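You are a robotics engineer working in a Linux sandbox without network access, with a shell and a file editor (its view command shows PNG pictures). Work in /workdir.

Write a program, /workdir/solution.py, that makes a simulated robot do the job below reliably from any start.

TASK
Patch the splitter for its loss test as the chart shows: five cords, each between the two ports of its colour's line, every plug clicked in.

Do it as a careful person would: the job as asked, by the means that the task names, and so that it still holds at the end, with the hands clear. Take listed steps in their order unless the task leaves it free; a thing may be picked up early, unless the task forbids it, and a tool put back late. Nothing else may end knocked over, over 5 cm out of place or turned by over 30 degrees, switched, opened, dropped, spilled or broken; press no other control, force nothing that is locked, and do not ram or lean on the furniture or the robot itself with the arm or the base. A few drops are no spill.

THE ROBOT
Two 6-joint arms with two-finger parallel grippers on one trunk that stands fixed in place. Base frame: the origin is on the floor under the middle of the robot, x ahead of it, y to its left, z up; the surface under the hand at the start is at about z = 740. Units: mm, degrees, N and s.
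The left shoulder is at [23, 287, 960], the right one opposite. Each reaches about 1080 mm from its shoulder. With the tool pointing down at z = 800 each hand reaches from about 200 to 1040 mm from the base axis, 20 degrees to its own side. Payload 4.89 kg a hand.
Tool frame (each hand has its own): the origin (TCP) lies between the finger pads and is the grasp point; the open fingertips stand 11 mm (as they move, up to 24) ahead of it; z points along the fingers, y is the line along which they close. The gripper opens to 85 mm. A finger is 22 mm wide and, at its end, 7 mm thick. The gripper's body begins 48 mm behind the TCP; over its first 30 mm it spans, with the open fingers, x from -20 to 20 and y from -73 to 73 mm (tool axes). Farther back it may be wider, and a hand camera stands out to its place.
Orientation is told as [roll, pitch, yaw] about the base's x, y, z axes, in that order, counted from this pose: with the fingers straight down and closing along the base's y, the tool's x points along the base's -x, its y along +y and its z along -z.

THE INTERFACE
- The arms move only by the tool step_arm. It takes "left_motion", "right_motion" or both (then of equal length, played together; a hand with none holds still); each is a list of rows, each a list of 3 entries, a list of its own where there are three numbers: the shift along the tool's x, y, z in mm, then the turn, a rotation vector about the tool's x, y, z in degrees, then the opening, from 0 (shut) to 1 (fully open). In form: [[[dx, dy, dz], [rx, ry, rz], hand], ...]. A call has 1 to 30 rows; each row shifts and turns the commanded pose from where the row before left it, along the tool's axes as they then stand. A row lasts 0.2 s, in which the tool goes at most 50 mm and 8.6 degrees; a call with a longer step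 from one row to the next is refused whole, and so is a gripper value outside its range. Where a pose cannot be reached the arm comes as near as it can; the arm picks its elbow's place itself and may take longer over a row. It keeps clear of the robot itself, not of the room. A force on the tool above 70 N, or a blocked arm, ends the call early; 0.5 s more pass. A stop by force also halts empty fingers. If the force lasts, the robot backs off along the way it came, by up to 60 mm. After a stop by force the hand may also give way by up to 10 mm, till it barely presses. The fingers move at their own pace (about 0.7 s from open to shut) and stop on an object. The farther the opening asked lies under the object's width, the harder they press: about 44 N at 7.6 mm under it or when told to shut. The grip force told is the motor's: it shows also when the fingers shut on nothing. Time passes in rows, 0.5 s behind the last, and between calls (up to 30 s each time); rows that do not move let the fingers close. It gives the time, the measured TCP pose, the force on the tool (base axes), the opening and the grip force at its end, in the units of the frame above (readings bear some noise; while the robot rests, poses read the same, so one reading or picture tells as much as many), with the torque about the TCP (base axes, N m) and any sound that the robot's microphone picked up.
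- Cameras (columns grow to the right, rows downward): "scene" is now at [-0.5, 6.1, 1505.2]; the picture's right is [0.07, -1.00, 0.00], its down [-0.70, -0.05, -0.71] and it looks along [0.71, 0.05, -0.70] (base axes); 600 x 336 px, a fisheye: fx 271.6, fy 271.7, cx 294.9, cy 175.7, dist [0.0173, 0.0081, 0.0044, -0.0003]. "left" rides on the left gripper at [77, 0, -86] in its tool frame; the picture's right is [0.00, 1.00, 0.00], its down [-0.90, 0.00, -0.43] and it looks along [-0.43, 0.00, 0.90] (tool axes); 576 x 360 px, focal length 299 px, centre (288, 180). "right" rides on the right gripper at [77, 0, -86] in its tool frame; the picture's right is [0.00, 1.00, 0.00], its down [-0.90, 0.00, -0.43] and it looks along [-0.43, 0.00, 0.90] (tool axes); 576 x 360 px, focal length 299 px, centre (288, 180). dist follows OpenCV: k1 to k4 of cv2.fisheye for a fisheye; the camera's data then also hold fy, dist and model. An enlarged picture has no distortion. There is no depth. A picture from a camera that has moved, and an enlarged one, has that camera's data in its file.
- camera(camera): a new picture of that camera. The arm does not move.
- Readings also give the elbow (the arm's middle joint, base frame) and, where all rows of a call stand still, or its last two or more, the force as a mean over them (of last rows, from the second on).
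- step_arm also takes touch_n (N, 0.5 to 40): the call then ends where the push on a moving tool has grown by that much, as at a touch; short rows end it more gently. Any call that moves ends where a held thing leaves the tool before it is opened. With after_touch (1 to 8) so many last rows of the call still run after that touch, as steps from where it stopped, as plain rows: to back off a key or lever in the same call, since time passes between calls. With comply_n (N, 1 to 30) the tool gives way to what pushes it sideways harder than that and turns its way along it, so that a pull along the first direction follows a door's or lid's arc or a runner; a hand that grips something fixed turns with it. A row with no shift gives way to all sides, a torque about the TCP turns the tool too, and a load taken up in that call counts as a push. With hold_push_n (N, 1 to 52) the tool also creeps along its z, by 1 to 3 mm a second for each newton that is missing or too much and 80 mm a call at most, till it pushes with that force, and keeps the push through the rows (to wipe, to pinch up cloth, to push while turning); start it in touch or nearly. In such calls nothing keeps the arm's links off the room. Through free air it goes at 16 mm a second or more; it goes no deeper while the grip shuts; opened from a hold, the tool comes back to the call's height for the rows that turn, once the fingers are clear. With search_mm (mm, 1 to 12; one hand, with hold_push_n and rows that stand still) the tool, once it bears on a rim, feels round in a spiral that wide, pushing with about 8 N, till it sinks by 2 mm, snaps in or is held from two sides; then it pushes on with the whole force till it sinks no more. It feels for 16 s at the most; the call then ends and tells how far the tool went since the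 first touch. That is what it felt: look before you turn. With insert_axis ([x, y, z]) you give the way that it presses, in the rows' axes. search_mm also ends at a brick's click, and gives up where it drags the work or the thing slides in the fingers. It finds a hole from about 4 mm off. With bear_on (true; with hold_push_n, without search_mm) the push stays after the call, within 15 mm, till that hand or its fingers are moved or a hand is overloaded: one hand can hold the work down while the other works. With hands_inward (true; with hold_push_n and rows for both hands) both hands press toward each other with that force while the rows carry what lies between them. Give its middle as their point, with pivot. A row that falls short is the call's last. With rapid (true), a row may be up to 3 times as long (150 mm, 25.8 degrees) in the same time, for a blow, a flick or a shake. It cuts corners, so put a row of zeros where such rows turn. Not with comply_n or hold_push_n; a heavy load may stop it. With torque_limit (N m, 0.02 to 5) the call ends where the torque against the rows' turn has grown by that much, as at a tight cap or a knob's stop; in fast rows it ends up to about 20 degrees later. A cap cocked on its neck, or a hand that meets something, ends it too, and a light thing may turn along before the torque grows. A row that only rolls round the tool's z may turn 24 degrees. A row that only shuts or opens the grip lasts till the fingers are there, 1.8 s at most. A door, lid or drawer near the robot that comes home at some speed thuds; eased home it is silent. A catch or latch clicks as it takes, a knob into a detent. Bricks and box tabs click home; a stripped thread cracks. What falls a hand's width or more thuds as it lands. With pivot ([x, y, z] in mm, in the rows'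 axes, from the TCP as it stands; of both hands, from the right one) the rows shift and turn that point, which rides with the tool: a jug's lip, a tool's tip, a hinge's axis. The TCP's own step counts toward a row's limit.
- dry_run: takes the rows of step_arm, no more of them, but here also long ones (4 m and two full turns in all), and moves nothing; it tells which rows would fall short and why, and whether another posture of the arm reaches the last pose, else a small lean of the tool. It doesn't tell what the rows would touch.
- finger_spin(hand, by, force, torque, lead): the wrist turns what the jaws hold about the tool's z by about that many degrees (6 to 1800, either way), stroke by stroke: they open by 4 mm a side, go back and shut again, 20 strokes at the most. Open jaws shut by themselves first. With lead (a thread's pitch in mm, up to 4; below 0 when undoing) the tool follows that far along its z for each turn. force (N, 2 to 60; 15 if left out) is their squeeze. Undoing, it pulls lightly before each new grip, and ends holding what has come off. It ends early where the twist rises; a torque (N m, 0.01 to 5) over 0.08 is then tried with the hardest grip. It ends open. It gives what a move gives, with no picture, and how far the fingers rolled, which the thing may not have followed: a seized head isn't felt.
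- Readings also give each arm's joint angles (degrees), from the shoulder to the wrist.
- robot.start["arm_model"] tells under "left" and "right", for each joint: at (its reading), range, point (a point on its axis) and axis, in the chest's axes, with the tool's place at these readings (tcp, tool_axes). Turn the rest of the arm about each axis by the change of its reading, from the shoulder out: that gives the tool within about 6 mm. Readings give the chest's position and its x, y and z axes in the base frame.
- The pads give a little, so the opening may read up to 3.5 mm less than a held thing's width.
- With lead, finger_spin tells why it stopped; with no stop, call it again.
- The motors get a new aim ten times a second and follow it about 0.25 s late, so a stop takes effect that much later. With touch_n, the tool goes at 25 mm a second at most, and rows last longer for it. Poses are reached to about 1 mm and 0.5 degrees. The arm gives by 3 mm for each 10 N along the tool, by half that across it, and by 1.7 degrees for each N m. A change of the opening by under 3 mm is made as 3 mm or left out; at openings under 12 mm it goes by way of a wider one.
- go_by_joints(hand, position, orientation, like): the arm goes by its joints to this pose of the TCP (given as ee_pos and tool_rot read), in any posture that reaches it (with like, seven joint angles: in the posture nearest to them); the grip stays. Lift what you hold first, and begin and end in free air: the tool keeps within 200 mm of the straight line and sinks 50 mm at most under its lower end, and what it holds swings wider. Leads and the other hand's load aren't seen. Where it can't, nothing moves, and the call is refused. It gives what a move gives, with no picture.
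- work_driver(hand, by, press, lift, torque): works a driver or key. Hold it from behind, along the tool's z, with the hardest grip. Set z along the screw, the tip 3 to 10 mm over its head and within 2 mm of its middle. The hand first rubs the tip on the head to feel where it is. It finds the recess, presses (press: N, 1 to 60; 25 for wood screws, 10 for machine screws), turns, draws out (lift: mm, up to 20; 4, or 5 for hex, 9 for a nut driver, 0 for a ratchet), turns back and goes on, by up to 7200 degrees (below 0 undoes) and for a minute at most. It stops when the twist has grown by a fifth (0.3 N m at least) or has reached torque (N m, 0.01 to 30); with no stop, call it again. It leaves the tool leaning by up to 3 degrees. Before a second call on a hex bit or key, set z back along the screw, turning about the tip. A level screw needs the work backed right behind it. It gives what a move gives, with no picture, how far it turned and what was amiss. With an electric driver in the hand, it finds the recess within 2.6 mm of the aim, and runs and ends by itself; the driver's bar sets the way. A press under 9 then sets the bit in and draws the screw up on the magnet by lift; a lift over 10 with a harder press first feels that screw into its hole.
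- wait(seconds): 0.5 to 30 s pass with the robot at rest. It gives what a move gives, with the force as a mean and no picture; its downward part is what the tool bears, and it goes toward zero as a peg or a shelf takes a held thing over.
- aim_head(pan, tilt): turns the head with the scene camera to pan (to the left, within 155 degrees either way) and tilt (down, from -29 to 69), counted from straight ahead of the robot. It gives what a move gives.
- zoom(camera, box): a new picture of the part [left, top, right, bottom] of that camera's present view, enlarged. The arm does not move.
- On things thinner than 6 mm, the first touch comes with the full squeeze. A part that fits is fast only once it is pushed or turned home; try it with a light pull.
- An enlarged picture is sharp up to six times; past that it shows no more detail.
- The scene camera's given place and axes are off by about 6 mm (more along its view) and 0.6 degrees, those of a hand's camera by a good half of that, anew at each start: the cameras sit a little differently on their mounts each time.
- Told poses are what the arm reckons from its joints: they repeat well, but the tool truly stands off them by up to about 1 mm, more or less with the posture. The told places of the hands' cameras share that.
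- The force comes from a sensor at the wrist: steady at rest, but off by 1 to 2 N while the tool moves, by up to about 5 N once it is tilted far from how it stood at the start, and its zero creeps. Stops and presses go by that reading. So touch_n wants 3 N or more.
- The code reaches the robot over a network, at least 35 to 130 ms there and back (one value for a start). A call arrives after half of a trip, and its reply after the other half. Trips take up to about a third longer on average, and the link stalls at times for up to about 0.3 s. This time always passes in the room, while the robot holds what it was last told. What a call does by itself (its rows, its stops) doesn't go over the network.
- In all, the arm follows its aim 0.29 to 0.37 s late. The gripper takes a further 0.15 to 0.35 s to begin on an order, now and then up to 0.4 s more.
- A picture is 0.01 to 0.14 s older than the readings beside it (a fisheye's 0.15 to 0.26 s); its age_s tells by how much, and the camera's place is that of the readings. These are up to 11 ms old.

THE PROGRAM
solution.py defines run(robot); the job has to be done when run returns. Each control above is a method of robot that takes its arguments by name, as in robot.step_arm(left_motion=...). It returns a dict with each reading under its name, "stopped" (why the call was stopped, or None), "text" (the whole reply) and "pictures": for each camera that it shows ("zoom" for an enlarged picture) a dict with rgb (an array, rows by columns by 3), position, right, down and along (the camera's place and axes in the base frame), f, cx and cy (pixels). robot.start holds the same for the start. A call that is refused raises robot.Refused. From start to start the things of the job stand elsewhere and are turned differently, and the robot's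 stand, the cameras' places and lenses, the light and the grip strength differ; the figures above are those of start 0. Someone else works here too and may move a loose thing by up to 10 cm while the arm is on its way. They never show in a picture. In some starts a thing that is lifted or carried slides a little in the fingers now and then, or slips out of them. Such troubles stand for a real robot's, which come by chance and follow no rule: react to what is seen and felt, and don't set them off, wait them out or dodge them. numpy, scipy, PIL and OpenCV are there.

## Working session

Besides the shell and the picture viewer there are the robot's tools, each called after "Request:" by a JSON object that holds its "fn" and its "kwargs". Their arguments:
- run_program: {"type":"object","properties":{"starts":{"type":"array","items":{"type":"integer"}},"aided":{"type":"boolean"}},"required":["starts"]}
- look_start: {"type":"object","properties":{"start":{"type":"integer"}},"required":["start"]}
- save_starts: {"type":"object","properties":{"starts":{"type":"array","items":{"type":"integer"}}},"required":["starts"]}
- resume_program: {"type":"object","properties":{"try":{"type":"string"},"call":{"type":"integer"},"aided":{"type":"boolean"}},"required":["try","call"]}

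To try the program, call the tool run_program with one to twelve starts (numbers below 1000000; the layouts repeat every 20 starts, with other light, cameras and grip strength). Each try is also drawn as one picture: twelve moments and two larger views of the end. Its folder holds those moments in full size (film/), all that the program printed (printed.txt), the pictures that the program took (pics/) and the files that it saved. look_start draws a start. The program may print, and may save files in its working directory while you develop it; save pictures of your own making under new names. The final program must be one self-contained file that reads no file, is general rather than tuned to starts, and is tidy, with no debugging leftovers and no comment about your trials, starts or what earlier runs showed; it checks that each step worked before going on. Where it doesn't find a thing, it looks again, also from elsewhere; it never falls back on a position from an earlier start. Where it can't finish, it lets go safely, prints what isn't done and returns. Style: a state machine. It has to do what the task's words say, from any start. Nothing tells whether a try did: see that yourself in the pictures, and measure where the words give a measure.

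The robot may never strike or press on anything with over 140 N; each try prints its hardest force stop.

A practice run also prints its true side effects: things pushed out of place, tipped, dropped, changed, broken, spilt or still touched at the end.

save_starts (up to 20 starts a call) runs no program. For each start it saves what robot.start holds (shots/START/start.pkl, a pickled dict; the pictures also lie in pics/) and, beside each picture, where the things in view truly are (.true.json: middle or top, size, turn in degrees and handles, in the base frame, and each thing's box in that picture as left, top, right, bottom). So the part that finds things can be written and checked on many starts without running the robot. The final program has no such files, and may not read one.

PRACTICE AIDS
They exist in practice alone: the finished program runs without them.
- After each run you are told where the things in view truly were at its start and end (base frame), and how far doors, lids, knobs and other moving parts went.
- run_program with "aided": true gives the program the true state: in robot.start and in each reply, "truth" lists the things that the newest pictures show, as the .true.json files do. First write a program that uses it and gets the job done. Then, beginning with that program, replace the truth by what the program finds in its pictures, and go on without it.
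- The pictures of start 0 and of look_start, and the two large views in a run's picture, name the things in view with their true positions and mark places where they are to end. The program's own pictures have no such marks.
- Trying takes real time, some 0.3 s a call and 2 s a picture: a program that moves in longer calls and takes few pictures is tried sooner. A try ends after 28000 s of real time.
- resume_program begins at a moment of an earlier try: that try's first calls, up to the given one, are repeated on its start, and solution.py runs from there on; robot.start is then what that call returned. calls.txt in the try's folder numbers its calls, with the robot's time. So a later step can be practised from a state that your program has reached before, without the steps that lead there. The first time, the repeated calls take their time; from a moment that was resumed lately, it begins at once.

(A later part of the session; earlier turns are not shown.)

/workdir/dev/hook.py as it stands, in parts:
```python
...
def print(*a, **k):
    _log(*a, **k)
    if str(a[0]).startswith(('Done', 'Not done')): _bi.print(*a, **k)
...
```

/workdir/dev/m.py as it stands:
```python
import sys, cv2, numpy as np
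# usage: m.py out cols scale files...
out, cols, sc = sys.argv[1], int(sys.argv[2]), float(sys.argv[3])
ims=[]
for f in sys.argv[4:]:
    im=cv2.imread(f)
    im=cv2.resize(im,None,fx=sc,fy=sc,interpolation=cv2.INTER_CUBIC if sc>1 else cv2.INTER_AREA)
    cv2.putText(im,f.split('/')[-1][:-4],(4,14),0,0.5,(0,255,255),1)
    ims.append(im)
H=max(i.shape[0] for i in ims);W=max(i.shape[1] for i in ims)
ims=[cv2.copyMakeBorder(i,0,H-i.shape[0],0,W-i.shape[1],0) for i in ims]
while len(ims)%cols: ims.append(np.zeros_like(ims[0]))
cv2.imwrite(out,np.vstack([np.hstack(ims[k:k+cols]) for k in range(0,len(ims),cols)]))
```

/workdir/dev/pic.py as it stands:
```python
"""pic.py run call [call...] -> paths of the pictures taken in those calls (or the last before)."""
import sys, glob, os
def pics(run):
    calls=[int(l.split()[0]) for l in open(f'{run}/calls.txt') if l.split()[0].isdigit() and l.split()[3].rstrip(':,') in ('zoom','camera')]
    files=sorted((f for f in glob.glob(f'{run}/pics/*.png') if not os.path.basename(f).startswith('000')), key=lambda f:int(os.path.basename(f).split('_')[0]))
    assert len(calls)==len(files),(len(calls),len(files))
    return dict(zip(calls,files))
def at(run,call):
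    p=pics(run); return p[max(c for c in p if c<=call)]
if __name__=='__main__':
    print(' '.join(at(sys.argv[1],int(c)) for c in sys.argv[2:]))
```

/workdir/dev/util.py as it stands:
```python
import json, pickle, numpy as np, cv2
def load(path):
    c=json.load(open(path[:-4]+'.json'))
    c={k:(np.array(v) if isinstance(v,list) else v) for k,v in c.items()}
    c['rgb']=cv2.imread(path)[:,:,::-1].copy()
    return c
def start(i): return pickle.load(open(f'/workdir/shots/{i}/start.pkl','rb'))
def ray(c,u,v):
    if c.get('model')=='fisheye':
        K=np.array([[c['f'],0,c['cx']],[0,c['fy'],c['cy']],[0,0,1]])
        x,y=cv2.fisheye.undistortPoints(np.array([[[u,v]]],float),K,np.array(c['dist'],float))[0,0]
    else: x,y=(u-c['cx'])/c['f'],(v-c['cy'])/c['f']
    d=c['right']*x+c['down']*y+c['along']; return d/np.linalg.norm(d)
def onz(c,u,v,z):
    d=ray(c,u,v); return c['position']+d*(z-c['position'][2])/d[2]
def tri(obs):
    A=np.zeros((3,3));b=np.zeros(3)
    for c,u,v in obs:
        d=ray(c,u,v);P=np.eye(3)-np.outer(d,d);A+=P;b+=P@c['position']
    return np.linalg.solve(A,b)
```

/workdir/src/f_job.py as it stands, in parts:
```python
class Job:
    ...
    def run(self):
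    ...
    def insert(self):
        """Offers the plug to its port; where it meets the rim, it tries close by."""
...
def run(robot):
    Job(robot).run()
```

Request:
{"fn": "run_program", "kwargs": {"starts": [60,61,62,63,64,65,66,69,70,71,73,87], "aided": true}}

```text
start 60: the program ran to its end; ended at 1116 s after 501 calls; force stops 0; side effects: none; picture: runs/023_start60/film.png
truly, at the start (base frame, mm): yellow test cord middle [622.0, 73.0, 742.0]; yellow cord plug middle [741.0, 79.0, 744.0], turned -100.0 degrees; yellow cord plug middle [732.0, 28.0, 744.0], turned -100.0 degrees; blue test cord middle [598.0, -170.0, 742.0]; blue cord plug middle [701.0, -111.0, 744.0], turned -73.0 degrees; blue cord plug middle [716.0, -161.0, 744.0], turned -73.0 degrees; orange test cord middle [672.0, 181.0, 742.0]; orange cord plug middle [787.0, 170.0, 744.0], turned -108.0 degrees; orange cord plug middle [771.0, 120.0, 744.0], turned -108.0 degrees; green test cord middle [687.0, -203.0, 742.0]; green cord plug middle [793.0, -150.0, 744.0], turned -81.0 degrees; green cord plug middle [802.0, -201.0, 744.0], turned -81.0 degrees; brown test cord middle [681.0, -108.0, 742.0]; brown cord plug middle [780.0, -47.0, 744.0], turned -69.0 degrees; brown cord plug middle [797.0, -96.0, 744.0], turned -70.0 degrees
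truly, at the end (base frame, mm): yellow test cord middle [725.0, 82.0, 761.0]; yellow cord plug middle [832.0, 150.0, 788.0], turned -90.0 degrees; yellow cord plug middle [832.0, 22.0, 788.0], turned -90.0 degrees; blue test cord middle [733.0, -135.0, 763.0]; blue cord plug middle [832.0, -26.0, 788.0], turned -90.0 degrees; blue cord plug middle [832.0, -232.0, 788.0], turned -90.0 degrees; orange test cord middle [736.0, -158.0, 763.0]; orange cord plug middle [832.0, -58.0, 788.0], turned -90.0 degrees; orange cord plug middle [832.0, -264.0, 788.0], turned -90.0 degrees; green test cord middle [737.0, -197.0, 759.0]; green cord plug middle [832.0, -90.0, 788.0], turned -90.0 degrees; green cord plug middle [832.0, -296.0, 788.0], turned -90.0 degrees; brown test cord middle [736.0, -223.0, 760.0]; brown cord plug middle [832.0, -122.0, 788.0], turned -90.0 degrees; brown cord plug middle [832.0, -328.0, 788.0], turned -90.0 degrees; folded blue t-shirt middle [606.0, 659.0, 788.0], turned -90.0 degrees
Done: all five cords are patched.

start 61: the program ran to its end; ended at 1098 s after 499 calls; force stops 0; side effects: none; picture: runs/023_start61/film.png
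truly, at the start (base frame, mm): yellow test cord middle [427.0, 184.0, 742.0]; yellow cord plug middle [538.0, 227.0, 744.0], turned -82.0 degrees; yellow cord plug middle [546.0, 176.0, 744.0], turned -82.0 degrees; blue test cord middle [423.0, -41.0, 742.0]; blue cord plug middle [540.0, -10.0, 744.0], turned -90.0 degrees; blue cord plug middle [538.0, -62.0, 744.0], turned -89.0 degrees; orange test cord middle [470.0, 377.0, 742.0]; orange cord plug middle [586.0, 373.0, 744.0], turned -105.0 degrees; orange cord plug middle [573.0, 323.0, 744.0], turned -105.0 degrees; green test cord middle [465.0, -69.0, 743.0]; green cord plug middle [575.0, -104.0, 744.0], turned -120.0 degrees; green cord plug middle [550.0, -149.0, 744.0], turned -120.0 degrees; brown test cord middle [471.0, 84.0, 742.0]; brown cord plug middle [585.0, 106.0, 744.0], turned -92.0 degrees; brown cord plug middle [584.0, 54.0, 744.0], turned -92.0 degrees; brown sample bobbin middle [565.0, -475.0, 758.0], turned 180.0 degrees
truly, at the end (base frame, mm): yellow test cord middle [525.0, 232.0, 760.0]; yellow cord plug middle [632.0, 300.0, 788.0], turned -90.0 degrees; yellow cord plug middle [632.0, 172.0, 788.0], turned -90.0 degrees; blue test cord middle [533.0, 12.0, 762.0]; blue cord plug middle [632.0, 124.0, 788.0], turned -90.0 degrees; blue cord plug middle [632.0, -82.0, 788.0], turned -90.0 degrees; orange test cord middle [536.0, -10.0, 763.0]; orange cord plug middle [632.0, 92.0, 788.0], turned -90.0 degrees; orange cord plug middle [632.0, -114.0, 788.0], turned -90.0 degrees; green test cord middle [537.0, -40.0, 760.0]; green cord plug middle [632.0, -146.0, 788.0], turned -90.0 degrees; brown test cord middle [536.0, -75.0, 760.0]; brown cord plug middle [632.0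, 28.0, 788.0], turned -90.0 degrees; brown cord plug middle [632.0, -178.0, 788.0], turned -90.0 degrees; teal sample bobbin middle [480.0, -475.0, 758.0], turned 180.0 degrees; brown sample bobbin middle [565.0, -475.0, 758.0], turned 180.0 degrees
Done: all five cords are patched.

start 62: the program ran to its end; ended at 1177 s after 523 calls; force stops 0; side effects: none; picture: runs/023_start62/film.png
truly, at the start (base frame, mm): yellow test cord middle [550.0, 168.0, 742.0]; yellow cord plug middle [669.0, 166.0, 744.0], turned -104.0 degrees; yellow cord plug middle [657.0, 115.0, 744.0], turned -104.0 degrees; blue test cord middle [541.0, -50.0, 742.0]; blue cord plug middle [660.0, -58.0, 744.0], turned -106.0 degrees; blue cord plug middle [645.0, -108.0, 744.0], turned -106.0 degrees; orange test cord middle [551.0, 292.0, 742.0]; orange cord plug middle [664.0, 320.0, 744.0], turned -89.0 degrees; orange cord plug middle [665.0, 268.0, 744.0], turned -89.0 degrees; green test cord middle [545.0, -217.0, 742.0]; green cord plug middle [657.0, -184.0, 744.0], turned -86.0 degrees; green cord plug middle [660.0, -236.0, 744.0], turned -86.0 degrees; brown test cord middle [574.0, -21.0, 743.0]; brown cord plug middle [674.0, 36.0, 744.0], turned -74.0 degrees; brown cord plug middle [690.0, -14.0, 744.0], turned -74.0 degrees
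truly, at the end (base frame, mm): yellow test cord middle [625.0, 182.0, 760.0]; yellow cord plug middle [732.0, 250.0, 788.0], turned -90.0 degrees; yellow cord plug middle [732.0, 122.0, 788.0], turned -90.0 degrees; blue test cord middle [632.0, -30.0, 761.0]; blue cord plug middle [732.0, 74.0, 788.0], turned -90.0 degrees; blue cord plug middle [732.0, -132.0, 788.0], turned -90.0 degrees; orange test cord middle [636.0, -64.0, 762.0]; orange cord plug middle [732.0, 42.0, 788.0], turned -90.0 degrees; orange cord plug middle [732.0, -164.0, 788.0], turned -90.0 degrees; green test cord middle [636.0, -89.0, 760.0]; green cord plug middle [732.0, 10.0, 787.0], turned -90.0 degrees; green cord plug middle [732.0, -196.0, 788.0], turned -90.0 degrees; brown test cord middle [636.0, -124.0, 759.0]; brown cord plug middle [732.0, -22.0, 788.0], turned -90.0 degrees; brown cord plug middle [732.0, -228.0, 788.0], turned -90.0 degrees; teal sample bobbin middle [580.0, -525.0, 758.0], turned 180.0 degrees
Done: all five cords are patched.

start 63: the program ran to its end; ended at 1330 s after 615 calls; force stops 0; side effects: none; picture: runs/023_start63/film.png
truly, at the start (base frame, mm): yellow test cord middle [678.0, 105.0, 742.0]; yellow cord plug middle [790.0, 145.0, 744.0], turned -83.0 degrees; yellow cord plug middle [796.0, 94.0, 744.0], turned -83.0 degrees; blue test cord middle [624.0, -90.0, 742.0]; blue cord plug middle [742.0, -106.0, 744.0], turned -110.0 degrees; blue cord plug middle [724.0, -155.0, 744.0], turned -110.0 degrees; orange test cord middle [572.0, 56.0, 743.0]; orange cord plug middle [681.0, 99.0, 744.0], turned -78.0 degrees; orange cord plug middle [687.0, 48.0, 744.0], turned -79.0 degrees; green test cord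 middle [633.0, -179.0, 742.0]; green cord plug middle [742.0, -220.0, 744.0], turned -123.0 degrees; green cord plug middle [713.0, -264.0, 744.0], turned -123.0 degrees; brown test cord middle [639.0, 6.0, 742.0]; brown cord plug middle [755.0, 4.0, 744.0], turned -104.0 degrees; brown cord plug middle [742.0, -47.0, 744.0], turned -104.0 degrees
truly, at the end (base frame, mm): yellow test cord middle [724.0, 133.0, 760.0]; yellow cord plug middle [832.0, 200.0, 788.0], turned -90.0 degrees; yellow cord plug middle [832.0, 72.0, 788.0], turned -90.0 degrees; blue test cord middle [732.0, -83.0, 763.0]; blue cord plug middle [832.0, 24.0, 788.0], turned -90.0 degrees; blue cord plug middle [832.0, -182.0, 788.0], turned -90.0 degrees; orange test cord middle [736.0, -118.0, 763.0]; orange cord plug middle [832.0, -8.0, 788.0], turned -90.0 degrees; orange cord plug middle [832.0, -214.0, 788.0], turned -90.0 degrees; green test cord middle [737.0, -137.0, 761.0]; green cord plug middle [832.0, -246.0, 788.0], turned -90.0 degrees; brown test cord middle [736.0, -174.0, 760.0]; brown cord plug middle [832.0, -72.0, 788.0], turned -90.0 degrees; brown cord plug middle [832.0, -278.0, 788.0], turned -90.0 degrees; teal sample bobbin middle [680.0, -575.0, 758.0], turned -180.0 degrees; folded blue t-shirt middle [606.0, 709.0, 788.0], turned -90.0 degrees
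Done: all five cords are patched.

start 64: the program ran to its end; ended at 1288 s after 608 calls; force stops 0; side effects: none; picture: runs/023_start64/film.png
truly, at the start (base frame, mm): yellow test cord middle [562.0, 84.0, 742.0]; yellow cord plug middle [679.0, 106.0, 744.0], turned -92.0 degrees; yellow cord plug middle [678.0, 54.0, 744.0], turned -92.0 degrees; blue test cord middle [603.0, -86.0, 743.0]; blue cord plug middle [718.0, -102.0, 744.0], turned -111.0 degrees; blue cord plug middle [703.0, -153.0, 744.0], turned -111.0 degrees; orange test cord middle [520.0, 180.0, 742.0]; orange cord plug middle [621.0, 236.0, 744.0], turned -74.0 degrees; orange cord plug middle [636.0, 186.0, 744.0], turned -74.0 degrees; green test cord middle [486.0, -221.0, 742.0]; green cord plug middle [587.0, -164.0, 744.0], turned -73.0 degrees; green cord plug middle [602.0, -214.0, 744.0], turned -73.0 degrees; brown test cord middle [539.0, -14.0, 743.0]; brown cord plug middle [654.0, 9.0, 744.0], turned -92.0 degrees; brown cord plug middle [651.0, -41.0, 744.0], turned -93.0 degrees; brown sample bobbin middle [665.0, -575.0, 758.0], turned 180.0 degrees
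truly, at the end (base frame, mm): yellow test cord middle [625.0, 132.0, 760.0]; yellow cord plug middle [732.0, 200.0, 788.0], turned -90.0 degrees; yellow cord plug middle [732.0, 72.0, 788.0], turned -90.0 degrees; blue test cord middle [633.0, -83.0, 761.0]; blue cord plug middle [732.0, 24.0, 789.0], turned -90.0 degrees; blue cord plug middle [732.0, -182.0, 788.0], turned -90.0 degrees; orange test cord middle [636.0, -110.0, 762.0]; orange cord plug middle [732.0, -8.0, 788.0], turned -90.0 degrees; orange cord plug middle [732.0, -214.0, 788.0], turned -90.0 degrees; green test cord middle [636.0, -143.0, 761.0]; green cord plug middle [732.0, -246.0, 788.0], turned -90.0 degrees; brown test cord middle [636.0, -174.0, 760.0]; brown cord plug middle [732.0, -72.0, 788.0], turned -90.0 degrees; brown cord plug middle [732.0, -278.0, 788.0], turned -90.0 degrees; teal sample bobbin middle [580.0, -575.0, 758.0], turned 180.0 degrees; brown sample bobbin middle [665.0, -575.0, 758.0], turned 180.0 degrees
Done: all five cords are patched.

start 65: the program ran to its end; ended at 1318 s after 617 calls; force stops 0; side effects: none; picture: runs/023_start65/film.png
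truly, at the start (base frame, mm): yellow test cord middle [461.0, 124.0, 742.0]; yellow cord plug middle [577.0, 95.0, 744.0], turned -117.0 degrees; yellow cord plug middle [554.0, 48.0, 744.0], turned -117.0 degrees; blue test cord middle [478.0, -78.0, 742.0]; blue cord plug middle [596.0, -91.0, 744.0], turned -109.0 degrees; blue cord plug middle [579.0, -141.0, 744.0], turned -109.0 degrees; orange test cord middle [529.0, 286.0, 742.0]; orange cord plug middle [642.0, 259.0, 744.0], turned -116.0 degrees; orange cord plug middle [619.0, 212.0, 744.0], turned -116.0 degrees; green test cord middle [525.0, -237.0, 742.0]; green cord plug middle [633.0, -194.0, 744.0], turned -81.0 degrees; green cord plug middle [641.0, -245.0, 744.0], turned -81.0 degrees; brown test cord middle [545.0, 0.0, 742.0]; brown cord plug middle [653.0, 49.0, 744.0], turned -82.0 degrees; brown cord plug middle [660.0, -2.0, 744.0], turned -82.0 degrees
truly, at the end (base frame, mm): yellow test cord middle [575.0, 132.0, 760.0]; yellow cord plug middle [682.0, 200.0, 788.0], turned -90.0 degrees; yellow cord plug middle [682.0, 72.0, 788.0], turned -90.0 degrees; blue test cord middle [582.0, -83.0, 762.0]; blue cord plug middle [682.0, -182.0, 788.0], turned -90.0 degrees; orange test cord middle [585.0, -112.0, 762.0]; orange cord plug middle [682.0, -8.0, 788.0], turned -90.0 degrees; orange cord plug middle [681.0, -214.0, 787.0], turned -90.0 degrees; green test cord middle [586.0, -143.0, 761.0]; green cord plug middle [682.0, -246.0, 788.0], turned -90.0 degrees; brown test cord middle [586.0, -177.0, 759.0]; brown cord plug middle [682.0, -72.0, 788.0], turned -90.0 degrees; brown cord plug middle [682.0, -278.0, 788.0], turned -90.0 degrees; teal sample bobbin middle [530.0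, -575.0, 758.0], turned 180.0 degrees; brown sample bobbin middle [615.0, -575.0, 758.0], turned 180.0 degrees; white sample bobbin middle [530.0, -655.0, 758.0], turned 180.0 degrees
Done: all five cords are patched.

start 66: the program ran to its end; ended at 1237 s after 534 calls; force stops 0; side effects: none; picture: runs/023_start66/film.png
truly, at the start (base frame, mm): yellow test cord middle [598.0, -1.0, 742.0]; yellow cord plug middle [717.0, 10.0, 744.0], turned -97.0 degrees; yellow cord plug middle [710.0, -41.0, 744.0], turned -97.0 degrees; blue test cord middle [548.0, -164.0, 743.0]; blue cord plug middle [666.0, -180.0, 744.0], turned -111.0 degrees; blue cord plug middle [648.0, -229.0, 744.0], turned -110.0 degrees; orange test cord middle [510.0, 88.0, 742.0]; orange cord plug middle [622.0, 119.0, 744.0], turned -87.0 degrees; orange cord plug middle [625.0, 67.0, 744.0], turned -87.0 degrees; green test cord middle [496.0, -294.0, 742.0]; green cord plug middle [608.0, -263.0, 744.0], turned -87.0 degrees; green cord plug middle [611.0, -315.0, 744.0], turned -87.0 degrees; brown test cord middle [515.0, -146.0, 743.0]; brown cord plug middle [615.0, -87.0, 744.0], turned -73.0 degrees; brown cord plug middle [631.0, -135.0, 744.0], turned -74.0 degrees; brown sample bobbin middle [665.0, -675.0, 758.0], turned -180.0 degrees
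truly, at the end (base frame, mm): yellow test cord middle [644.0, 47.0, 772.0]; yellow cord plug middle [732.0, -28.0, 788.0], turned -90.0 degrees; yellow cord plug middle [732.0, 100.0, 788.0], turned 90.0 degrees; blue test cord middle [632.0, -183.0, 763.0]; blue cord plug middle [732.0, -76.0, 788.0], turned -90.0 degrees; blue cord plug middle [732.0, -282.0, 788.0], turned -90.0 degrees; orange test cord middle [636.0, -212.0, 762.0]; orange cord plug middle [732.0, -108.0, 788.0], turned -90.0 degrees; orange cord plug middle [732.0, -314.0, 788.0], turned -90.0 degrees; green test cord middle [637.0, -243.0, 760.0]; green cord plug middle [732.0, -140.0, 788.0], turned -90.0 degrees; green cord plug middle [732.0, -346.0, 788.0], turned -90.0 degrees; brown test cord middle [637.0, -275.0, 760.0]; brown cord plug middle [732.0, -172.0, 788.0], turned -90.0 degrees; brown cord plug middle [732.0, -378.0, 788.0], turned -90.0 degrees; folded blue t-shirt middle [506.0, 609.0, 788.0], turned -90.0 degrees
Done: all five cords are patched.

start 69: the program ran to its end; ended at 1146 s after 505 calls; force stops 0; side effects: none; picture: runs/023_start69/film.png
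truly, at the start (base frame, mm): yellow test cord middle [609.0, 8.0, 742.0]; yellow cord plug middle [726.0, 29.0, 744.0], turned -93.0 degrees; yellow cord plug middle [724.0, -23.0, 744.0], turned -93.0 degrees; blue test cord middle [532.0, -100.0, 742.0]; blue cord plug middle [651.0, -114.0, 744.0], turned -109.0 degrees; blue cord plug middle [634.0, -163.0, 744.0], turned -109.0 degrees; orange test cord middle [587.0, 81.0, 742.0]; orange cord plug middle [691.0, 132.0, 744.0], turned -77.0 degrees; orange cord plug middle [703.0, 82.0, 744.0], turned -77.0 degrees; green test cord middle [620.0, -287.0, 742.0]; green cord plug middle [715.0, -219.0, 744.0], turned -67.0 degrees; green cord plug middle [735.0, -267.0, 744.0], turned -67.0 degrees; brown test cord middle [641.0, -174.0, 742.0]; brown cord plug middle [749.0, -131.0, 744.0], turned -81.0 degrees; brown cord plug middle [758.0, -182.0, 744.0], turned -81.0 degrees; teal sample bobbin middle [630.0, -675.0, 758.0], turned -180.0 degrees
truly, at the end (base frame, mm): yellow test cord middle [676.0, 33.0, 758.0]; yellow cord plug middle [782.0, 100.0, 788.0], turned -90.0 degrees; yellow cord plug middle [782.0, -28.0, 788.0], turned -90.0 degrees; blue test cord middle [682.0, -183.0, 763.0]; blue cord plug middle [782.0, -76.0, 788.0], turned -90.0 degrees; blue cord plug middle [782.0, -282.0, 788.0], turned -90.0 degrees; orange test cord middle [685.0, -213.0, 763.0]; orange cord plug middle [782.0, -108.0, 788.0], turned -90.0 degrees; orange cord plug middle [782.0, -314.0, 788.0], turned -90.0 degrees; green test cord middle [686.0, -243.0, 762.0]; green cord plug middle [782.0, -140.0, 788.0], turned -90.0 degrees; green cord plug middle [782.0, -346.0, 788.0], turned -90.0 degrees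; brown test cord middle [686.0, -275.0, 760.0]; brown cord plug middle [782.0, -172.0, 788.0], turned -90.0 degrees; brown cord plug middle [782.0, -378.0, 788.0], turned -90.0 degrees; folded blue t-shirt middle [556.0, 609.0, 788.0], turned -90.0 degrees
Done: all five cords are patched.

start 70: the program ran to its end; ended at 1187 s after 553 calls; force stops 0; side effects: none; picture: runs/023_start70/film.png
truly, at the start (base frame, mm): yellow test cord middle [509.0, 88.0, 742.0]; yellow cord plug middle [627.0, 108.0, 744.0], turned -89.0 degrees; yellow cord plug middle [623.0, 62.0, 744.0], turned -97.0 degrees; blue test cord middle [524.0, -56.0, 742.0]; blue cord plug middle [642.0, -73.0, 744.0], turned -111.0 degrees; blue cord plug middle [623.0, -122.0, 744.0], turned -111.0 degrees; orange test cord middle [562.0, 166.0, 742.0]; orange cord plug middle [657.0, 238.0, 744.0], turned -64.0 degrees; orange cord plug middle [673.0, 188.0, 744.0], turned -65.0 degrees; green test cord middle [588.0, -211.0, 742.0]; green cord plug middle [704.0, -205.0, 744.0], turned -100.0 degrees; green cord plug middle [695.0, -257.0, 744.0], turned -100.0 degrees; brown test cord middle [583.0, 25.0, 742.0]; brown cord plug middle [699.0, 22.0, 744.0], turned -105.0 degrees; brown cord plug middle [686.0, -28.0, 744.0], turned -105.0 degrees; teal sample bobbin middle [580.0, -575.0, 758.0], turned 180.0 degrees
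truly, at the end (base frame, mm): yellow test cord middle [624.0, 132.0, 760.0]; yellow cord plug middle [732.0, 200.0, 787.0], turned -90.0 degrees; yellow cord plug middle [732.0, 72.0, 788.0], turned -90.0 degrees; blue test cord middle [632.0, -84.0, 762.0]; blue cord plug middle [732.0, 24.0, 788.0], turned -90.0 degrees; blue cord plug middle [732.0, -182.0, 788.0], turned -90.0 degrees; orange test cord middle [636.0, -118.0, 761.0]; orange cord plug middle [732.0, -8.0, 787.0], turned -90.0 degrees; orange cord plug middle [732.0, -214.0, 788.0], turned -90.0 degrees; green test cord middle [637.0, -137.0, 760.0]; green cord plug middle [732.0, -40.0, 787.0], turned -90.0 degrees; green cord plug middle [732.0, -246.0, 788.0], turned -90.0 degrees; brown test cord middle [636.0, -174.0, 759.0]; brown cord plug middle [732.0, -72.0, 788.0], turned -90.0 degrees; brown cord plug middle [732.0, -278.0, 788.0], turned -90.0 degrees; teal sample bobbin middle [580.0, -575.0, 758.0], turned 180.0 degrees
Done: all five cords are patched.

start 71: the program ran to its end; ended at 1092 s after 494 calls; force stops 0; side effects: none; picture: runs/023_start71/film.png
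truly, at the start (base frame, mm): yellow test cord middle [452.0, 4.0, 742.0]; yellow cord plug middle [571.0, 0.0, 744.0], turned -104.0 degrees; yellow cord plug middle [558.0, -50.0, 744.0], turned -104.0 degrees; blue test cord middle [483.0, -202.0, 742.0]; blue cord plug middle [602.0, -191.0, 744.0], turned -97.0 degrees; blue cord plug middle [595.0, -243.0, 744.0], turned -97.0 degrees; orange test cord middle [535.0, 105.0, 742.0]; orange cord plug middle [635.0, 163.0, 744.0], turned -73.0 degrees; orange cord plug middle [651.0, 114.0, 744.0], turned -73.0 degrees; green test cord middle [526.0, -304.0, 742.0]; green cord plug middle [642.0, -299.0, 744.0], turned -101.0 degrees; green cord plug middle [632.0, -351.0, 744.0], turned -101.0 degrees; brown test cord middle [498.0, -102.0, 742.0]; brown cord plug middle [612.0, -82.0, 744.0], turned -93.0 degrees; brown cord plug middle [610.0, -134.0, 744.0], turned -93.0 degrees; teal sample bobbin middle [530.0, -675.0, 758.0], turned -180.0 degrees
truly, at the end (base frame, mm): yellow test cord middle [574.0, 32.0, 761.0]; yellow cord plug middle [682.0, 100.0, 788.0], turned -90.0 degrees; yellow cord plug middle [682.0, -28.0, 788.0], turned -90.0 degrees; blue test cord middle [582.0, -183.0, 764.0]; blue cord plug middle [682.0, -76.0, 788.0], turned -90.0 degrees; blue cord plug middle [682.0, -282.0, 788.0], turned -90.0 degrees; orange test cord middle [586.0, -218.0, 762.0]; orange cord plug middle [682.0, -108.0, 788.0], turned -90.0 degrees; orange cord plug middle [682.0, -314.0, 788.0], turned -90.0 degrees; green test cord middle [587.0, -236.0, 761.0]; green cord plug middle [682.0, -140.0, 788.0], turned -90.0 degrees; green cord plug middle [682.0, -346.0, 788.0], turned -90.0 degrees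; brown test cord middle [586.0, -274.0, 760.0]; brown cord plug middle [682.0, -172.0, 788.0], turned -90.0 degrees; brown cord plug middle [682.0, -378.0, 788.0], turned -90.0 degrees; folded blue t-shirt middle [456.0, 609.0, 788.0], turned -90.0 degrees
Done: all five cords are patched.

start 73: the program ran to its end; ended at 1122 s after 503 calls; force stops 0; side effects: none; picture: runs/023_start73/film.png
truly, at the start (base frame, mm): yellow test cord middle [509.0, 30.0, 743.0]; yellow cord plug middle [624.0, 51.0, 744.0], turned -92.0 degrees; yellow cord plug middle [623.0, -1.0, 744.0], turned -92.0 degrees; blue test cord middle [569.0, -152.0, 742.0]; blue cord plug middle [687.0, -146.0, 744.0], turned -100.0 degrees; blue cord plug middle [679.0, -197.0, 744.0], turned -100.0 degrees; orange test cord middle [443.0, 109.0, 740.0]; orange cord plug middle [559.0, 103.0, 744.0], turned -106.0 degrees; orange cord plug middle [545.0, 53.0, 744.0], turned -106.0 degrees; green test cord middle [489.0, -268.0, 742.0]; green cord plug middle [598.0, -226.0, 744.0], turned -82.0 degrees; green cord plug middle [605.0, -277.0, 744.0], turned -82.0 degrees; brown test cord middle [589.0, 20.0, 742.0]; brown cord plug middle [701.0, -12.0, 744.0], turned -119.0 degrees; brown cord plug middle [676.0, -58.0, 744.0], turned -119.0 degrees
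truly, at the end (base frame, mm): yellow test cord middle [625.0, 84.0, 761.0]; yellow cord plug middle [732.0, 150.0, 788.0], turned -90.0 degrees; yellow cord plug middle [732.0, 22.0, 788.0], turned -90.0 degrees; blue test cord middle [632.0, -133.0, 762.0]; blue cord plug middle [732.0, -26.0, 788.0], turned -90.0 degrees; blue cord plug middle [732.0, -232.0, 788.0], turned -90.0 degrees; orange test cord middle [635.0, -162.0, 762.0]; orange cord plug middle [732.0, -58.0, 788.0], turned -90.0 degrees; orange cord plug middle [732.0, -264.0, 788.0], turned -90.0 degrees; green test cord middle [636.0, -193.0, 761.0]; green cord plug middle [732.0, -296.0, 788.0], turned -90.0 degrees; brown test cord middle [635.0, -225.0, 759.0]; brown cord plug middle [731.0, -122.0, 787.0], turned -90.0 degrees; brown cord plug middle [732.0, -328.0, 788.0], turned -90.0 degrees; folded blue t-shirt middle [506.0, 659.0, 788.0], turned -90.0 degrees; folded blue t-shirt middle [512.0, 660.0, 769.0], turned -89.0 degrees
Done: all five cords are patched.

start 87: the program ran to its end; ended at 1257 s after 624 calls; force stops 0; side effects: none; picture: runs/023_start87/film.png
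truly, at the start (base frame, mm): yellow test cord middle [506.0, 41.0, 743.0]; yellow cord plug middle [609.0, 90.0, 744.0], turned -79.0 degrees; yellow cord plug middle [629.0, 41.0, 744.0], turned -80.0 degrees; blue test cord middle [505.0, -214.0, 743.0]; blue cord plug middle [602.0, -145.0, 744.0], turned -67.0 degrees; blue cord plug middle [620.0, -191.0, 745.0], turned -69.0 degrees; orange test cord middle [500.0, 145.0, 742.0]; orange cord plug middle [591.0, 217.0, 744.0], turned -64.0 degrees; orange cord plug middle [613.0, 171.0, 744.0], turned -64.0 degrees; green test cord middle [514.0, -227.0, 743.0]; green cord plug middle [632.0, -239.0, 744.0], turned -111.0 degrees; green cord plug middle [610.0, -290.0, 744.0], turned -105.0 degrees; brown test cord middle [483.0, -13.0, 743.0]; brown cord plug middle [598.0, -31.0, 744.0], turned -111.0 degrees; brown cord plug middle [579.0, -79.0, 744.0], turned -112.0 degrees; teal sample bobbin middle [530.0, -625.0, 758.0], turned -180.0 degrees
truly, at the end (base frame, mm): yellow test cord middle [574.0, 84.0, 761.0]; yellow cord plug middle [682.0, 150.0, 788.0], turned -90.0 degrees; yellow cord plug middle [681.0, 23.0, 789.0], turned -92.0 degrees; blue test cord middle [582.0, -132.0, 763.0]; blue cord plug middle [682.0, -26.0, 789.0], turned -90.0 degrees; blue cord plug middle [682.0, -232.0, 788.0], turned -90.0 degrees; orange test cord middle [586.0, -169.0, 763.0]; orange cord plug middle [682.0, -58.0, 788.0], turned -90.0 degrees; orange cord plug middle [682.0, -264.0, 788.0], turned -90.0 degrees; green test cord middle [587.0, -188.0, 761.0]; green cord plug middle [682.0, -90.0, 788.0], turned -90.0 degrees; green cord plug middle [682.0, -296.0, 788.0], turned -90.0 degrees;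 brown test cord middle [588.0, -225.0, 759.0]; brown cord plug middle [682.0, -122.0, 788.0], turned -90.0 degrees; brown cord plug middle [682.0, -328.0, 788.0], turned -90.0 degrees; teal sample bobbin middle [530.0, -625.0, 758.0], turned -180.0 degrees
Not done: yellow plug into IN
```

```bash
cd /workdir && grep -n ">>> yellow" runs/023_start87/log.txt | head -3; awk '/>>> yellow/{f=1} f' runs/023_start87/log.txt | cut -c1-200 | tail -60
```

```text
89:>>> yellow IN left lay_out a 93 r 125 min 0.95
98:>>> yellow LASER left carry a 236 r -80 min 1.0
>>> yellow IN left lay_out a 93 r 125 min 0.95
  fit [604.5, 25.4, 743.7] y 29 dip 0 s 0.95 T [602.0, 24.0, 744.0] y29 t90 [740.0, 748.0] way 0.5 0.5
  held 433 True [-0.4, 0.6, 21.5] p -0.2 T [3.4, 0.8, 21.0] t90
  grasp 433 tips 0.6 op 9.2 lay_out
  lane 433 r -112 -> 128
  held 440 True [0.4, 0.9, 21.9] p -0.4 T [3.2, 0.3, 21.6] t90
  press 452 True 1.2/-0 1.3/5 1.8/9 2.8/11 3.7/14 4.2/19 8.2/16* 9.0/18 9.0/25 9.1/4 off [-0.2, -0.5] F [-4.0, -2.0, -1.0]
The yellow plug is in IN.
--- call 454 t 1017.7
>>> yellow LASER left carry a 236 r -80 min 1.0
  fit [463.6, 231.1, 743.7] y 94 dip 0 s 0.97 T [462.0, 229.0, 744.0] y94 t90 [740.0, 748.0] way 0.5 0.5
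  held 470 True [0.1, -1.0, 21.5] p -0.6 T [2.8, 0.1, 21.3] t90
  grasp 470 tips 0.9 op 9.2 carry
  held 473 True [0.1, 1.0, 21.5] p -0.6 T [2.7, 0.4, 21.4] t90
  press 484 True 2.2/-1 2.2/6 2.7/9 3.8/12 4.4/16 5.1/19 9.4/13* 9.6/18 9.6/2 off [-0.1, 0.1] F [-3.0, -2.0, -1.0]
The yellow plug is in LASER.
--- call 486 t 1072.1
 out yel -0.2; out yel 8.7; out blu -0.5; out ora 0.0; out gre -0.5; out bro -0.5; out blu -0.6; out ora -0.1; out gre -0.4; out bro 0.4;  PRESS AGAIN 505
  press 514 False -1.9/-0 -2.2/5 -2.2/11 -2.1/17 -2.0/23 -2.0/4 off [-0.6, -0.5] F [-6.0, -3.0, 1.0]
Setback: the yellow plug does not click into port IN
   ! 516 stopped in row 2 (left hand): the force on the tool changed by as much as was asked; the commanded pose now lies on the row's line, as far along as th
Setback: the left hand did not get to [508. 227. 826.]: stopped in row 2 (left hand): the force on the tool changed by as much as was asked; the commanded pose now lies on the row's line, as far along
   ! 517 stopped in row 2 (left hand): the force on the tool changed by as much as was asked; the commanded pose now lies on the row's line, as far along as th
   ! 518 stopped in row 2 (left hand): the force on the tool changed by as much as was asked; the commanded pose now lies on the row's line, as far along as th
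  laid 521 [660.0, 23.0, 809.0]
--- call 521 t 1127.9
SEARCH [] 9
Setback: no loose plug is to be seen within reach
--- call 538 t 1156.3
SEARCH [] 9
Setback: no loose plug is to be seen within reach
--- call 552 t 1172.6
SEARCH [] 9
Setback: no loose plug is to be seen within reach
--- call 566 t 1189.9
SEARCH [] 9
Setback: no loose plug is to be seen within reach
--- call 580 t 1206.5
SEARCH [] 9
Setback: no loose plug is to be seen within reach
--- call 594 t 1221.8
SEARCH [] 9
Setback: no loose plug is to be seen within reach
--- call 608 t 1236.6
SEARCH [] 9
Setback: no loose plug is to be seen within reach
--- call 622 t 1253.2
Not done: yellow plug into IN
```

```bash
cd /workdir && for r in runs/023_*; do echo "== $r $(grep -c '>>>' $r/log.txt) rounds"; grep -h "press .* False\|PRESS\|Setback\|  ! \|SEARCH" $r/log.txt | cut -c1-170 | head -12; done
```

```text
== runs/023_start60 12 rounds
== runs/023_start61 12 rounds
== runs/023_start62 13 rounds
== runs/023_start63 15 rounds
Setback: the blue plug has moved in the fingers
 out yel 8.7; out yel -0.4; out blu -0.2; out ora -0.3; out gre -0.3; out bro -0.3; out blu 0.0; out ora 0.2; out gre -0.3; out bro 0.4;  PRESS AGAIN 578
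  press 596 False -1.9/-1 -2.0/5 -1.9/12 -1.8/18 -1.7/24 -0.9/29 -0.3/32 4.4/25 6.3/25 8.7/25 9.6/28 9.8/33 9.8/40 9.9/47 9.9/4 off [-1.3, -2.2] F [-5.0, -5.0, 0.0]
== runs/023_start64 14 rounds
 out yel 8.7; out yel -0.4; out blu -0.4; out ora -0.4; out gre -0.4; out bro -0.5; out blu -0.1; out ora 0.3; out gre -0.2; out bro 0.3;  PRESS AGAIN 493
  press 510 False -2.0/-1 -2.1/6 -2.0/13 -1.9/18 -1.6/23 -1.3/30 1.6/24 3.6/25 5.2/25 6.6/28 6.7/32 6.8/39 6.8/45 6.9/5 off [-0.3, -2.2] F [-6.0, -3.0, 1.0]
Setback: the yellow plug does not click into port LASER
   ! 512 stopped in row 2 (left hand): the force on the tool changed by as much as was asked; the commanded pose now lies on the row's line, as far along as th
Setback: the left hand did not get to [558. 278. 826.]: stopped in row 2 (left hand): the force on the tool changed by as much as was asked; the commanded pose now lies o
   ! 513 stopped in row 2 (left hand): the force on the tool changed by as much as was asked; the commanded pose now lies on the row's line, as far along as th
   ! 514 heard: pop
   ! 551 stopped in row 4 (left hand): the held thing left the tool; the commanded pose is now the measured one
== runs/023_start65 13 rounds
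 out yel 4.5; out yel 0.2; out blu -0.4; out ora -0.4; out gre -0.4; out bro -0.4; out blu -0.2; out ora 1.8; out gre -0.3; out bro 0.1;  PRESS AGAIN 504
  press 519 False 2.3/0 2.2/6 2.2/12 2.3/18 2.4/23 4.0/25 5.4/25 6.8/26 7.1/32 7.1/38 7.2/43 7.2/4 off [-0.0, -1.7] F [-4.0, -3.0, 1.0]
   ! 520 heard: pop
Setback: the yellow plug does not click into port LASER
 out yel 7.7; out blu -0.4; out ora -0.6; out gre -0.6; out bro -0.7; out blu -0.3; out ora 1.6; out gre -0.2; out bro 0.8;  PRESS AGAIN 545
  press 563 False -0.9/0 -1.0/6 -0.9/11 -0.9/17 -0.8/22 -0.2/27 0.8/25 3.3/25 5.7/25 8.0/25 8.2/30 8.3/33 8.4/40 8.4/45 8.4/6 off [-0.8, -2.2] F [-7.0, -6.0, 1.0]
== runs/023_start66 14 rounds
Setback: the fingers shut on nothing at the brown plug
== runs/023_start69 12 rounds
== runs/023_start70 13 rounds
  press 338 False 0.8/0 0.8/6 1.1/11 1.6/14 2.6/20 3.0/22 3.9/24 4.9/26 6.0/30 7.0/33 8.1/35 10.1/37 11.6/41 11.8/5 off [0.1, -2.2] F [-5.0, 2.0, -1.0]
 out ora 6.9;Setback: the orange plug does not go into port 2
== runs/023_start71 12 rounds
== runs/023_start73 12 rounds
== runs/023_start87 12 rounds
  press 140 False -1.7/0 -1.6/7 -1.7/13 -1.7/19 -1.1/1 off [0.1, 0.7] F [-1.0, 1.0, -1.0]
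 out yel -0.2; out yel 8.7; out blu -0.5; out ora 0.0; out gre -0.5; out bro -0.5; out blu -0.6; out ora -0.1; out gre -0.4; out bro 0.4;  PRESS AGAIN 505
  press 514 False -1.9/-0 -2.2/5 -2.2/11 -2.1/17 -2.0/23 -2.0/4 off [-0.6, -0.5] F [-6.0, -3.0, 1.0]
Setback: the yellow plug does not click into port IN
   ! 516 stopped in row 2 (left hand): the force on the tool changed by as much as was asked; the commanded pose now lies on the row's line, as far along as th
Setback: the left hand did not get to [508. 227. 826.]: stopped in row 2 (left hand): the force on the tool changed by as much as was asked; the commanded pose now lies o
   ! 517 stopped in row 2 (left hand): the force on the tool changed by as much as was asked; the commanded pose now lies on the row's line, as far along as th
   ! 518 stopped in row 2 (left hand): the force on the tool changed by as much as was asked; the commanded pose now lies on the row's line, as far along as th
SEARCH [] 9
Setback: no loose plug is to be seen within reach
SEARCH [] 9
Setback: no loose plug is to be seen within reach
```

```bash
cd /workdir && for r in 87 63 64 65; do grep -n "zoom" runs/023_start$r/calls.txt | tail -1 >/dev/null; done; python3 - <<'EOF'
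import sys; sys.path.insert(0,'dev')
import pic,subprocess
fs=[]
for r,n in ((87,505),(63,578),(64,493),(65,504)):
    P=pic.pics(f'runs/023_start{r}'); ks=sorted(k for k in P if k<=n)[-5:]
    print(r,ks); fs+=[P[ks[0]],P[ks[1]]] + ([P[ks[3]]] if r==65 else [])
subprocess.run(['python3','dev/m.py','v/a.png','3','1.0']+fs)
EOF
```

```text
87 [491, 493, 496, 498, 500]
63 [564, 566, 569, 571, 573]
64 [479, 481, 484, 486, 488]
65 [490, 492, 495, 497, 499]
```

View /workdir/v/a.png

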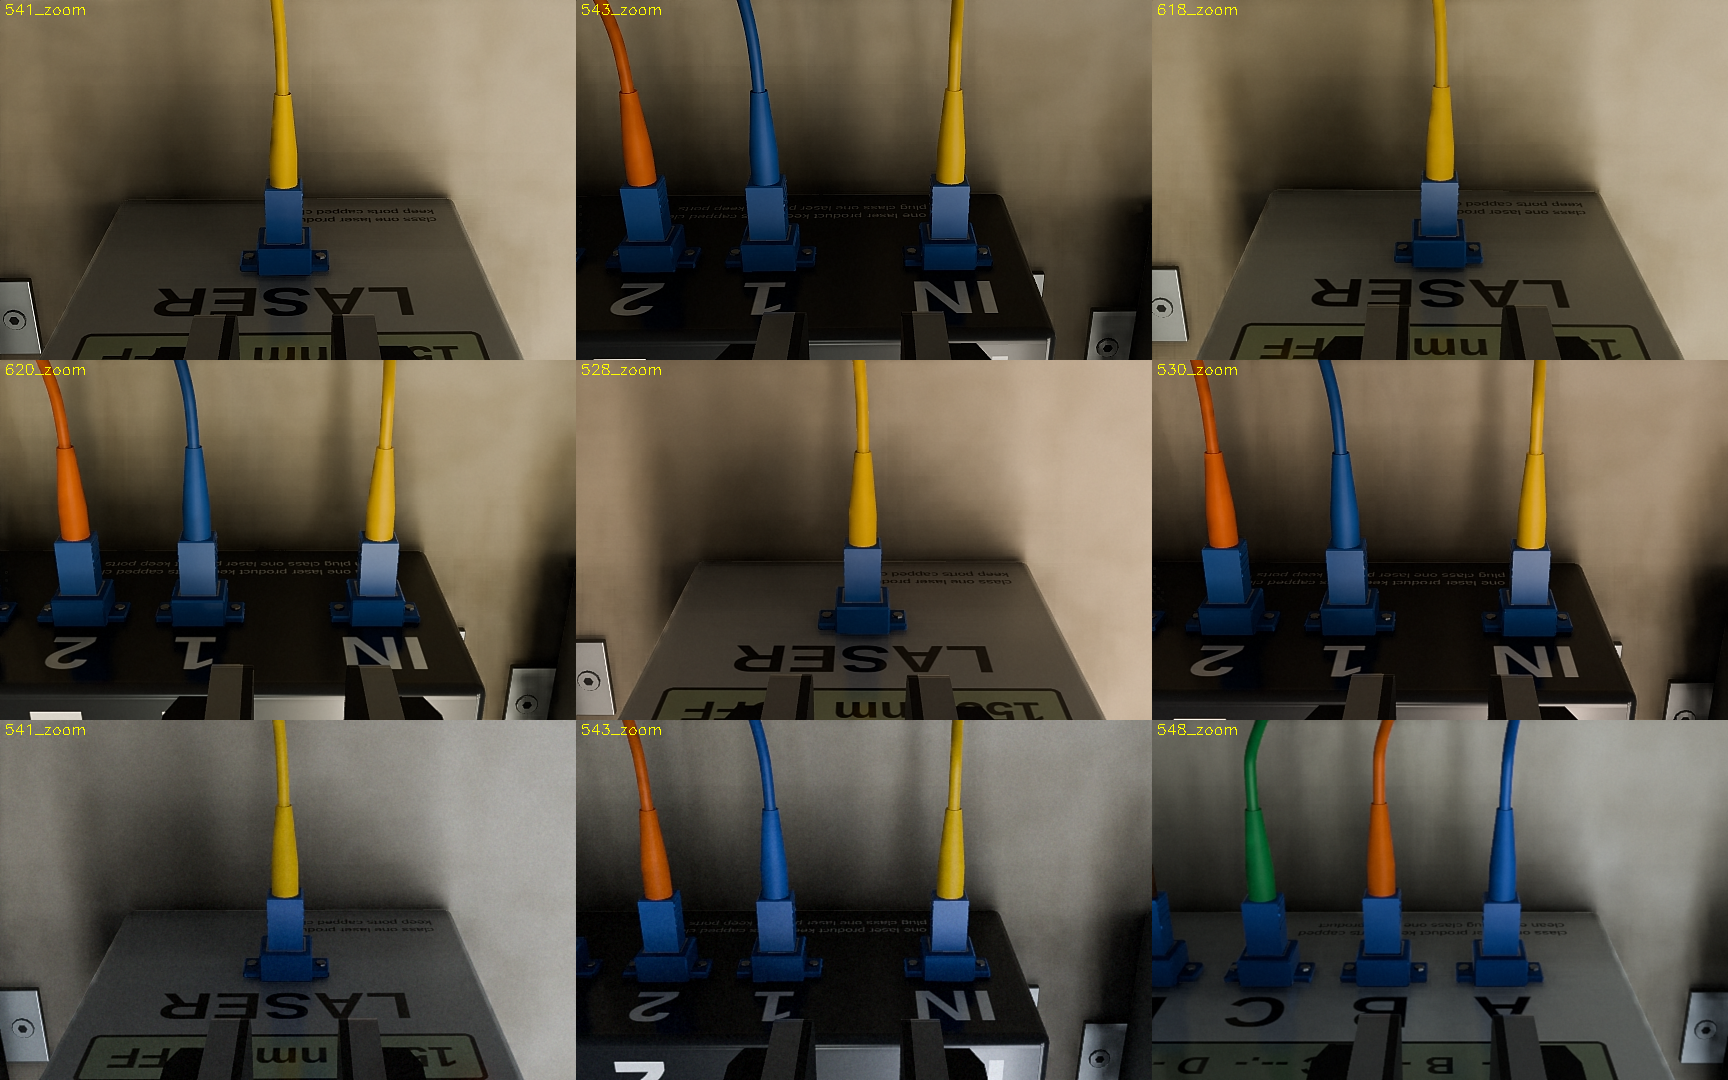

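```bash
cd /workdir && grep -B6 -A12 "press 338" runs/023_start70/log.txt | cut -c1-190; echo; grep -B6 -A8 "has moved" runs/023_start63/log.txt | cut -c1-190; echo;  grep -B5 "press 140" runs/023_start87/log.txt | cut -c1-190; grep -B3 -A3 "shut on nothing" runs/023_start66/log.txt | cut -c1-190
```

```text
--- call 300 t 689.4
>>> orange 2 right carry a 232 r 210 min 0.92
  fit [512.7, -9.1, 743.5] y 105 dip 0 s 0.92 T [512.0, -10.0, 744.0] y105 t90 [740.0, 748.0] way 0.5 0.5
  held 316 True [0.5, -0.3, 21.6] p 0.1 T [1.8, 0.7, 21.5] t90
  grasp 316 tips 1.3 op 9.6 carry
  held 319 True [0.6, -0.6, 21.1] p 1.4 T [2.0, -0.1, 22.4] t92
  press 338 False 0.8/0 0.8/6 1.1/11 1.6/14 2.6/20 3.0/22 3.9/24 4.9/26 6.0/30 7.0/33 8.1/35 10.1/37 11.6/41 11.8/5 off [0.1, -2.2] F [-5.0, 2.0, -1.0]
 out ora 6.9;Setback: the orange plug does not go into port 2
  laid 346 [550.0, 20.0, 768.0]
--- call 346 t 768.5
>>> orange 2 left carry a 190 r 186 min 0.93
  fit [550.8, 15.4, 743.7] y 114 dip 0 s 0.96 T [554.0, 16.0, 744.0] y114 t90 [740.0, 748.0] way 0.5 0.5
  held 363 True [-0.4, 1.5, 21.5] p -0.0 T [1.4, -0.8, 21.4] t90
  grasp 363 tips 1.0 op 9.2 carry
  held 366 True [2.8, -0.1, 20.0] p -1.1 T [1.0, 0.6, 21.6] t90
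  press 377 True -1.8/-0 -0.6/3 0.6/5 2.0/9 2.2/11 3.3/15 7.5/11* 7.6/16 7.6/4 off [-0.3, 0.9] F [-5.0, -2.0, -2.0]
The orange plug is in 2.
--- call 379 t 826.7
>>> blue A right lay_out a -34 r 616 min 0.95

--- call 377 t 867.0
>>> blue 1 left carry a 240 r 194 min 0.89
  fit [607.0, 8.9, 743.9] y 96 dip 0 s 0.97 T [608.0, 6.0, 744.0] y96 t90 [740.0, 748.0] way 0.5 0.5
  held 393 True [-0.5, 1.2, 22.5] p 1.3 T [3.4, 0.7, 21.7] t90
  grasp 393 tips 1.1 op 9.3 carry
  held 396 True [3.1, 1.4, 20.8] p -1.8 T [3.3, -0.1, 22.2] t90
Setback: the blue plug has moved in the fingers
  laid 402 [648.0, 36.0, 767.0]
--- call 402 t 918.4
>>> blue 1 left carry a 200 r 160 min 0.88
  fit [646.7, 41.2, 743.9] y 113 dip 0 s 0.96 T [648.0, 38.0, 744.0] y113 t90 [740.0, 748.0] way -15.0 -15.0
  grasp 420 tips 0.9 op 7.0 move_aside
  laid 426 [694.0, 33.0, 771.0]
--- call 426 t 964.7
>>> blue 1 left carry a 162 r 150 min 0.88

  fit [580.7, -80.1, 743.9] y -22 dip -4 s 0.94 T [579.0, -79.0, 744.0] y-22 t90 [740.0, 748.0] way 0.5 0.5
  held 123 True [1.6, -0.5, 21.0] p 2.9 T [2.4, -0.2, 21.2] t90
  grasp 123 tips 0.8 op 9.5 lay_out
  lane 123 r 239 -> 479
  held 130 True [1.5, -0.1, 20.9] p 2.8 T [1.5, 0.7, 22.0] t92
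  press 140 False -1.7/0 -1.6/7 -1.7/13 -1.7/19 -1.1/1 off [0.1, 0.7] F [-1.0, 1.0, -1.0]
>>> brown D right lay_out a 100 r 250 min 0.79
  fit [644.0, -147.1, 743.8] y 52 dip 0 s 0.84 T [643.0, -149.0, 744.0] y51 t90 [740.0, 748.0] way -21.0 -21.0
  grasp 120 tips 6.0 op 0.0 None
Setback: the fingers shut on nothing at the brown plug
--- call 121 t 296.9
>>> brown D right lay_out a 100 r 248 min 0.81
  fit [643.9, -146.5, 743.8] y 52 dip 0 s 0.92 T [643.0, -149.0, 744.0] y51 t90 [740.0, 748.0] way -21.0 -21.0
```

```bash
cd /workdir && python3 dev/m.py v/a.png 4 0.8 $(python3 dev/pic.py runs/023_start63 393 396) $(python3 dev/pic.py runs/023_start70 363 366 316 319) $(python3 dev/pic.py runs/023_start87 470 473 123 130 433 440); python3 dev/held_cases.py /tmp/held23.pkl runs/023_* | tr '\n' ' '
```

```text
runs/023_start60 10 runs/023_start61 10 runs/023_start62 10 runs/023_start63 11 runs/023_start64 11 runs/023_start65 11 runs/023_start66 10 runs/023_start69 10 runs/023_start70 11 runs/023_start71 10 runs/023_start73 10 runs/023_start87 10 
```

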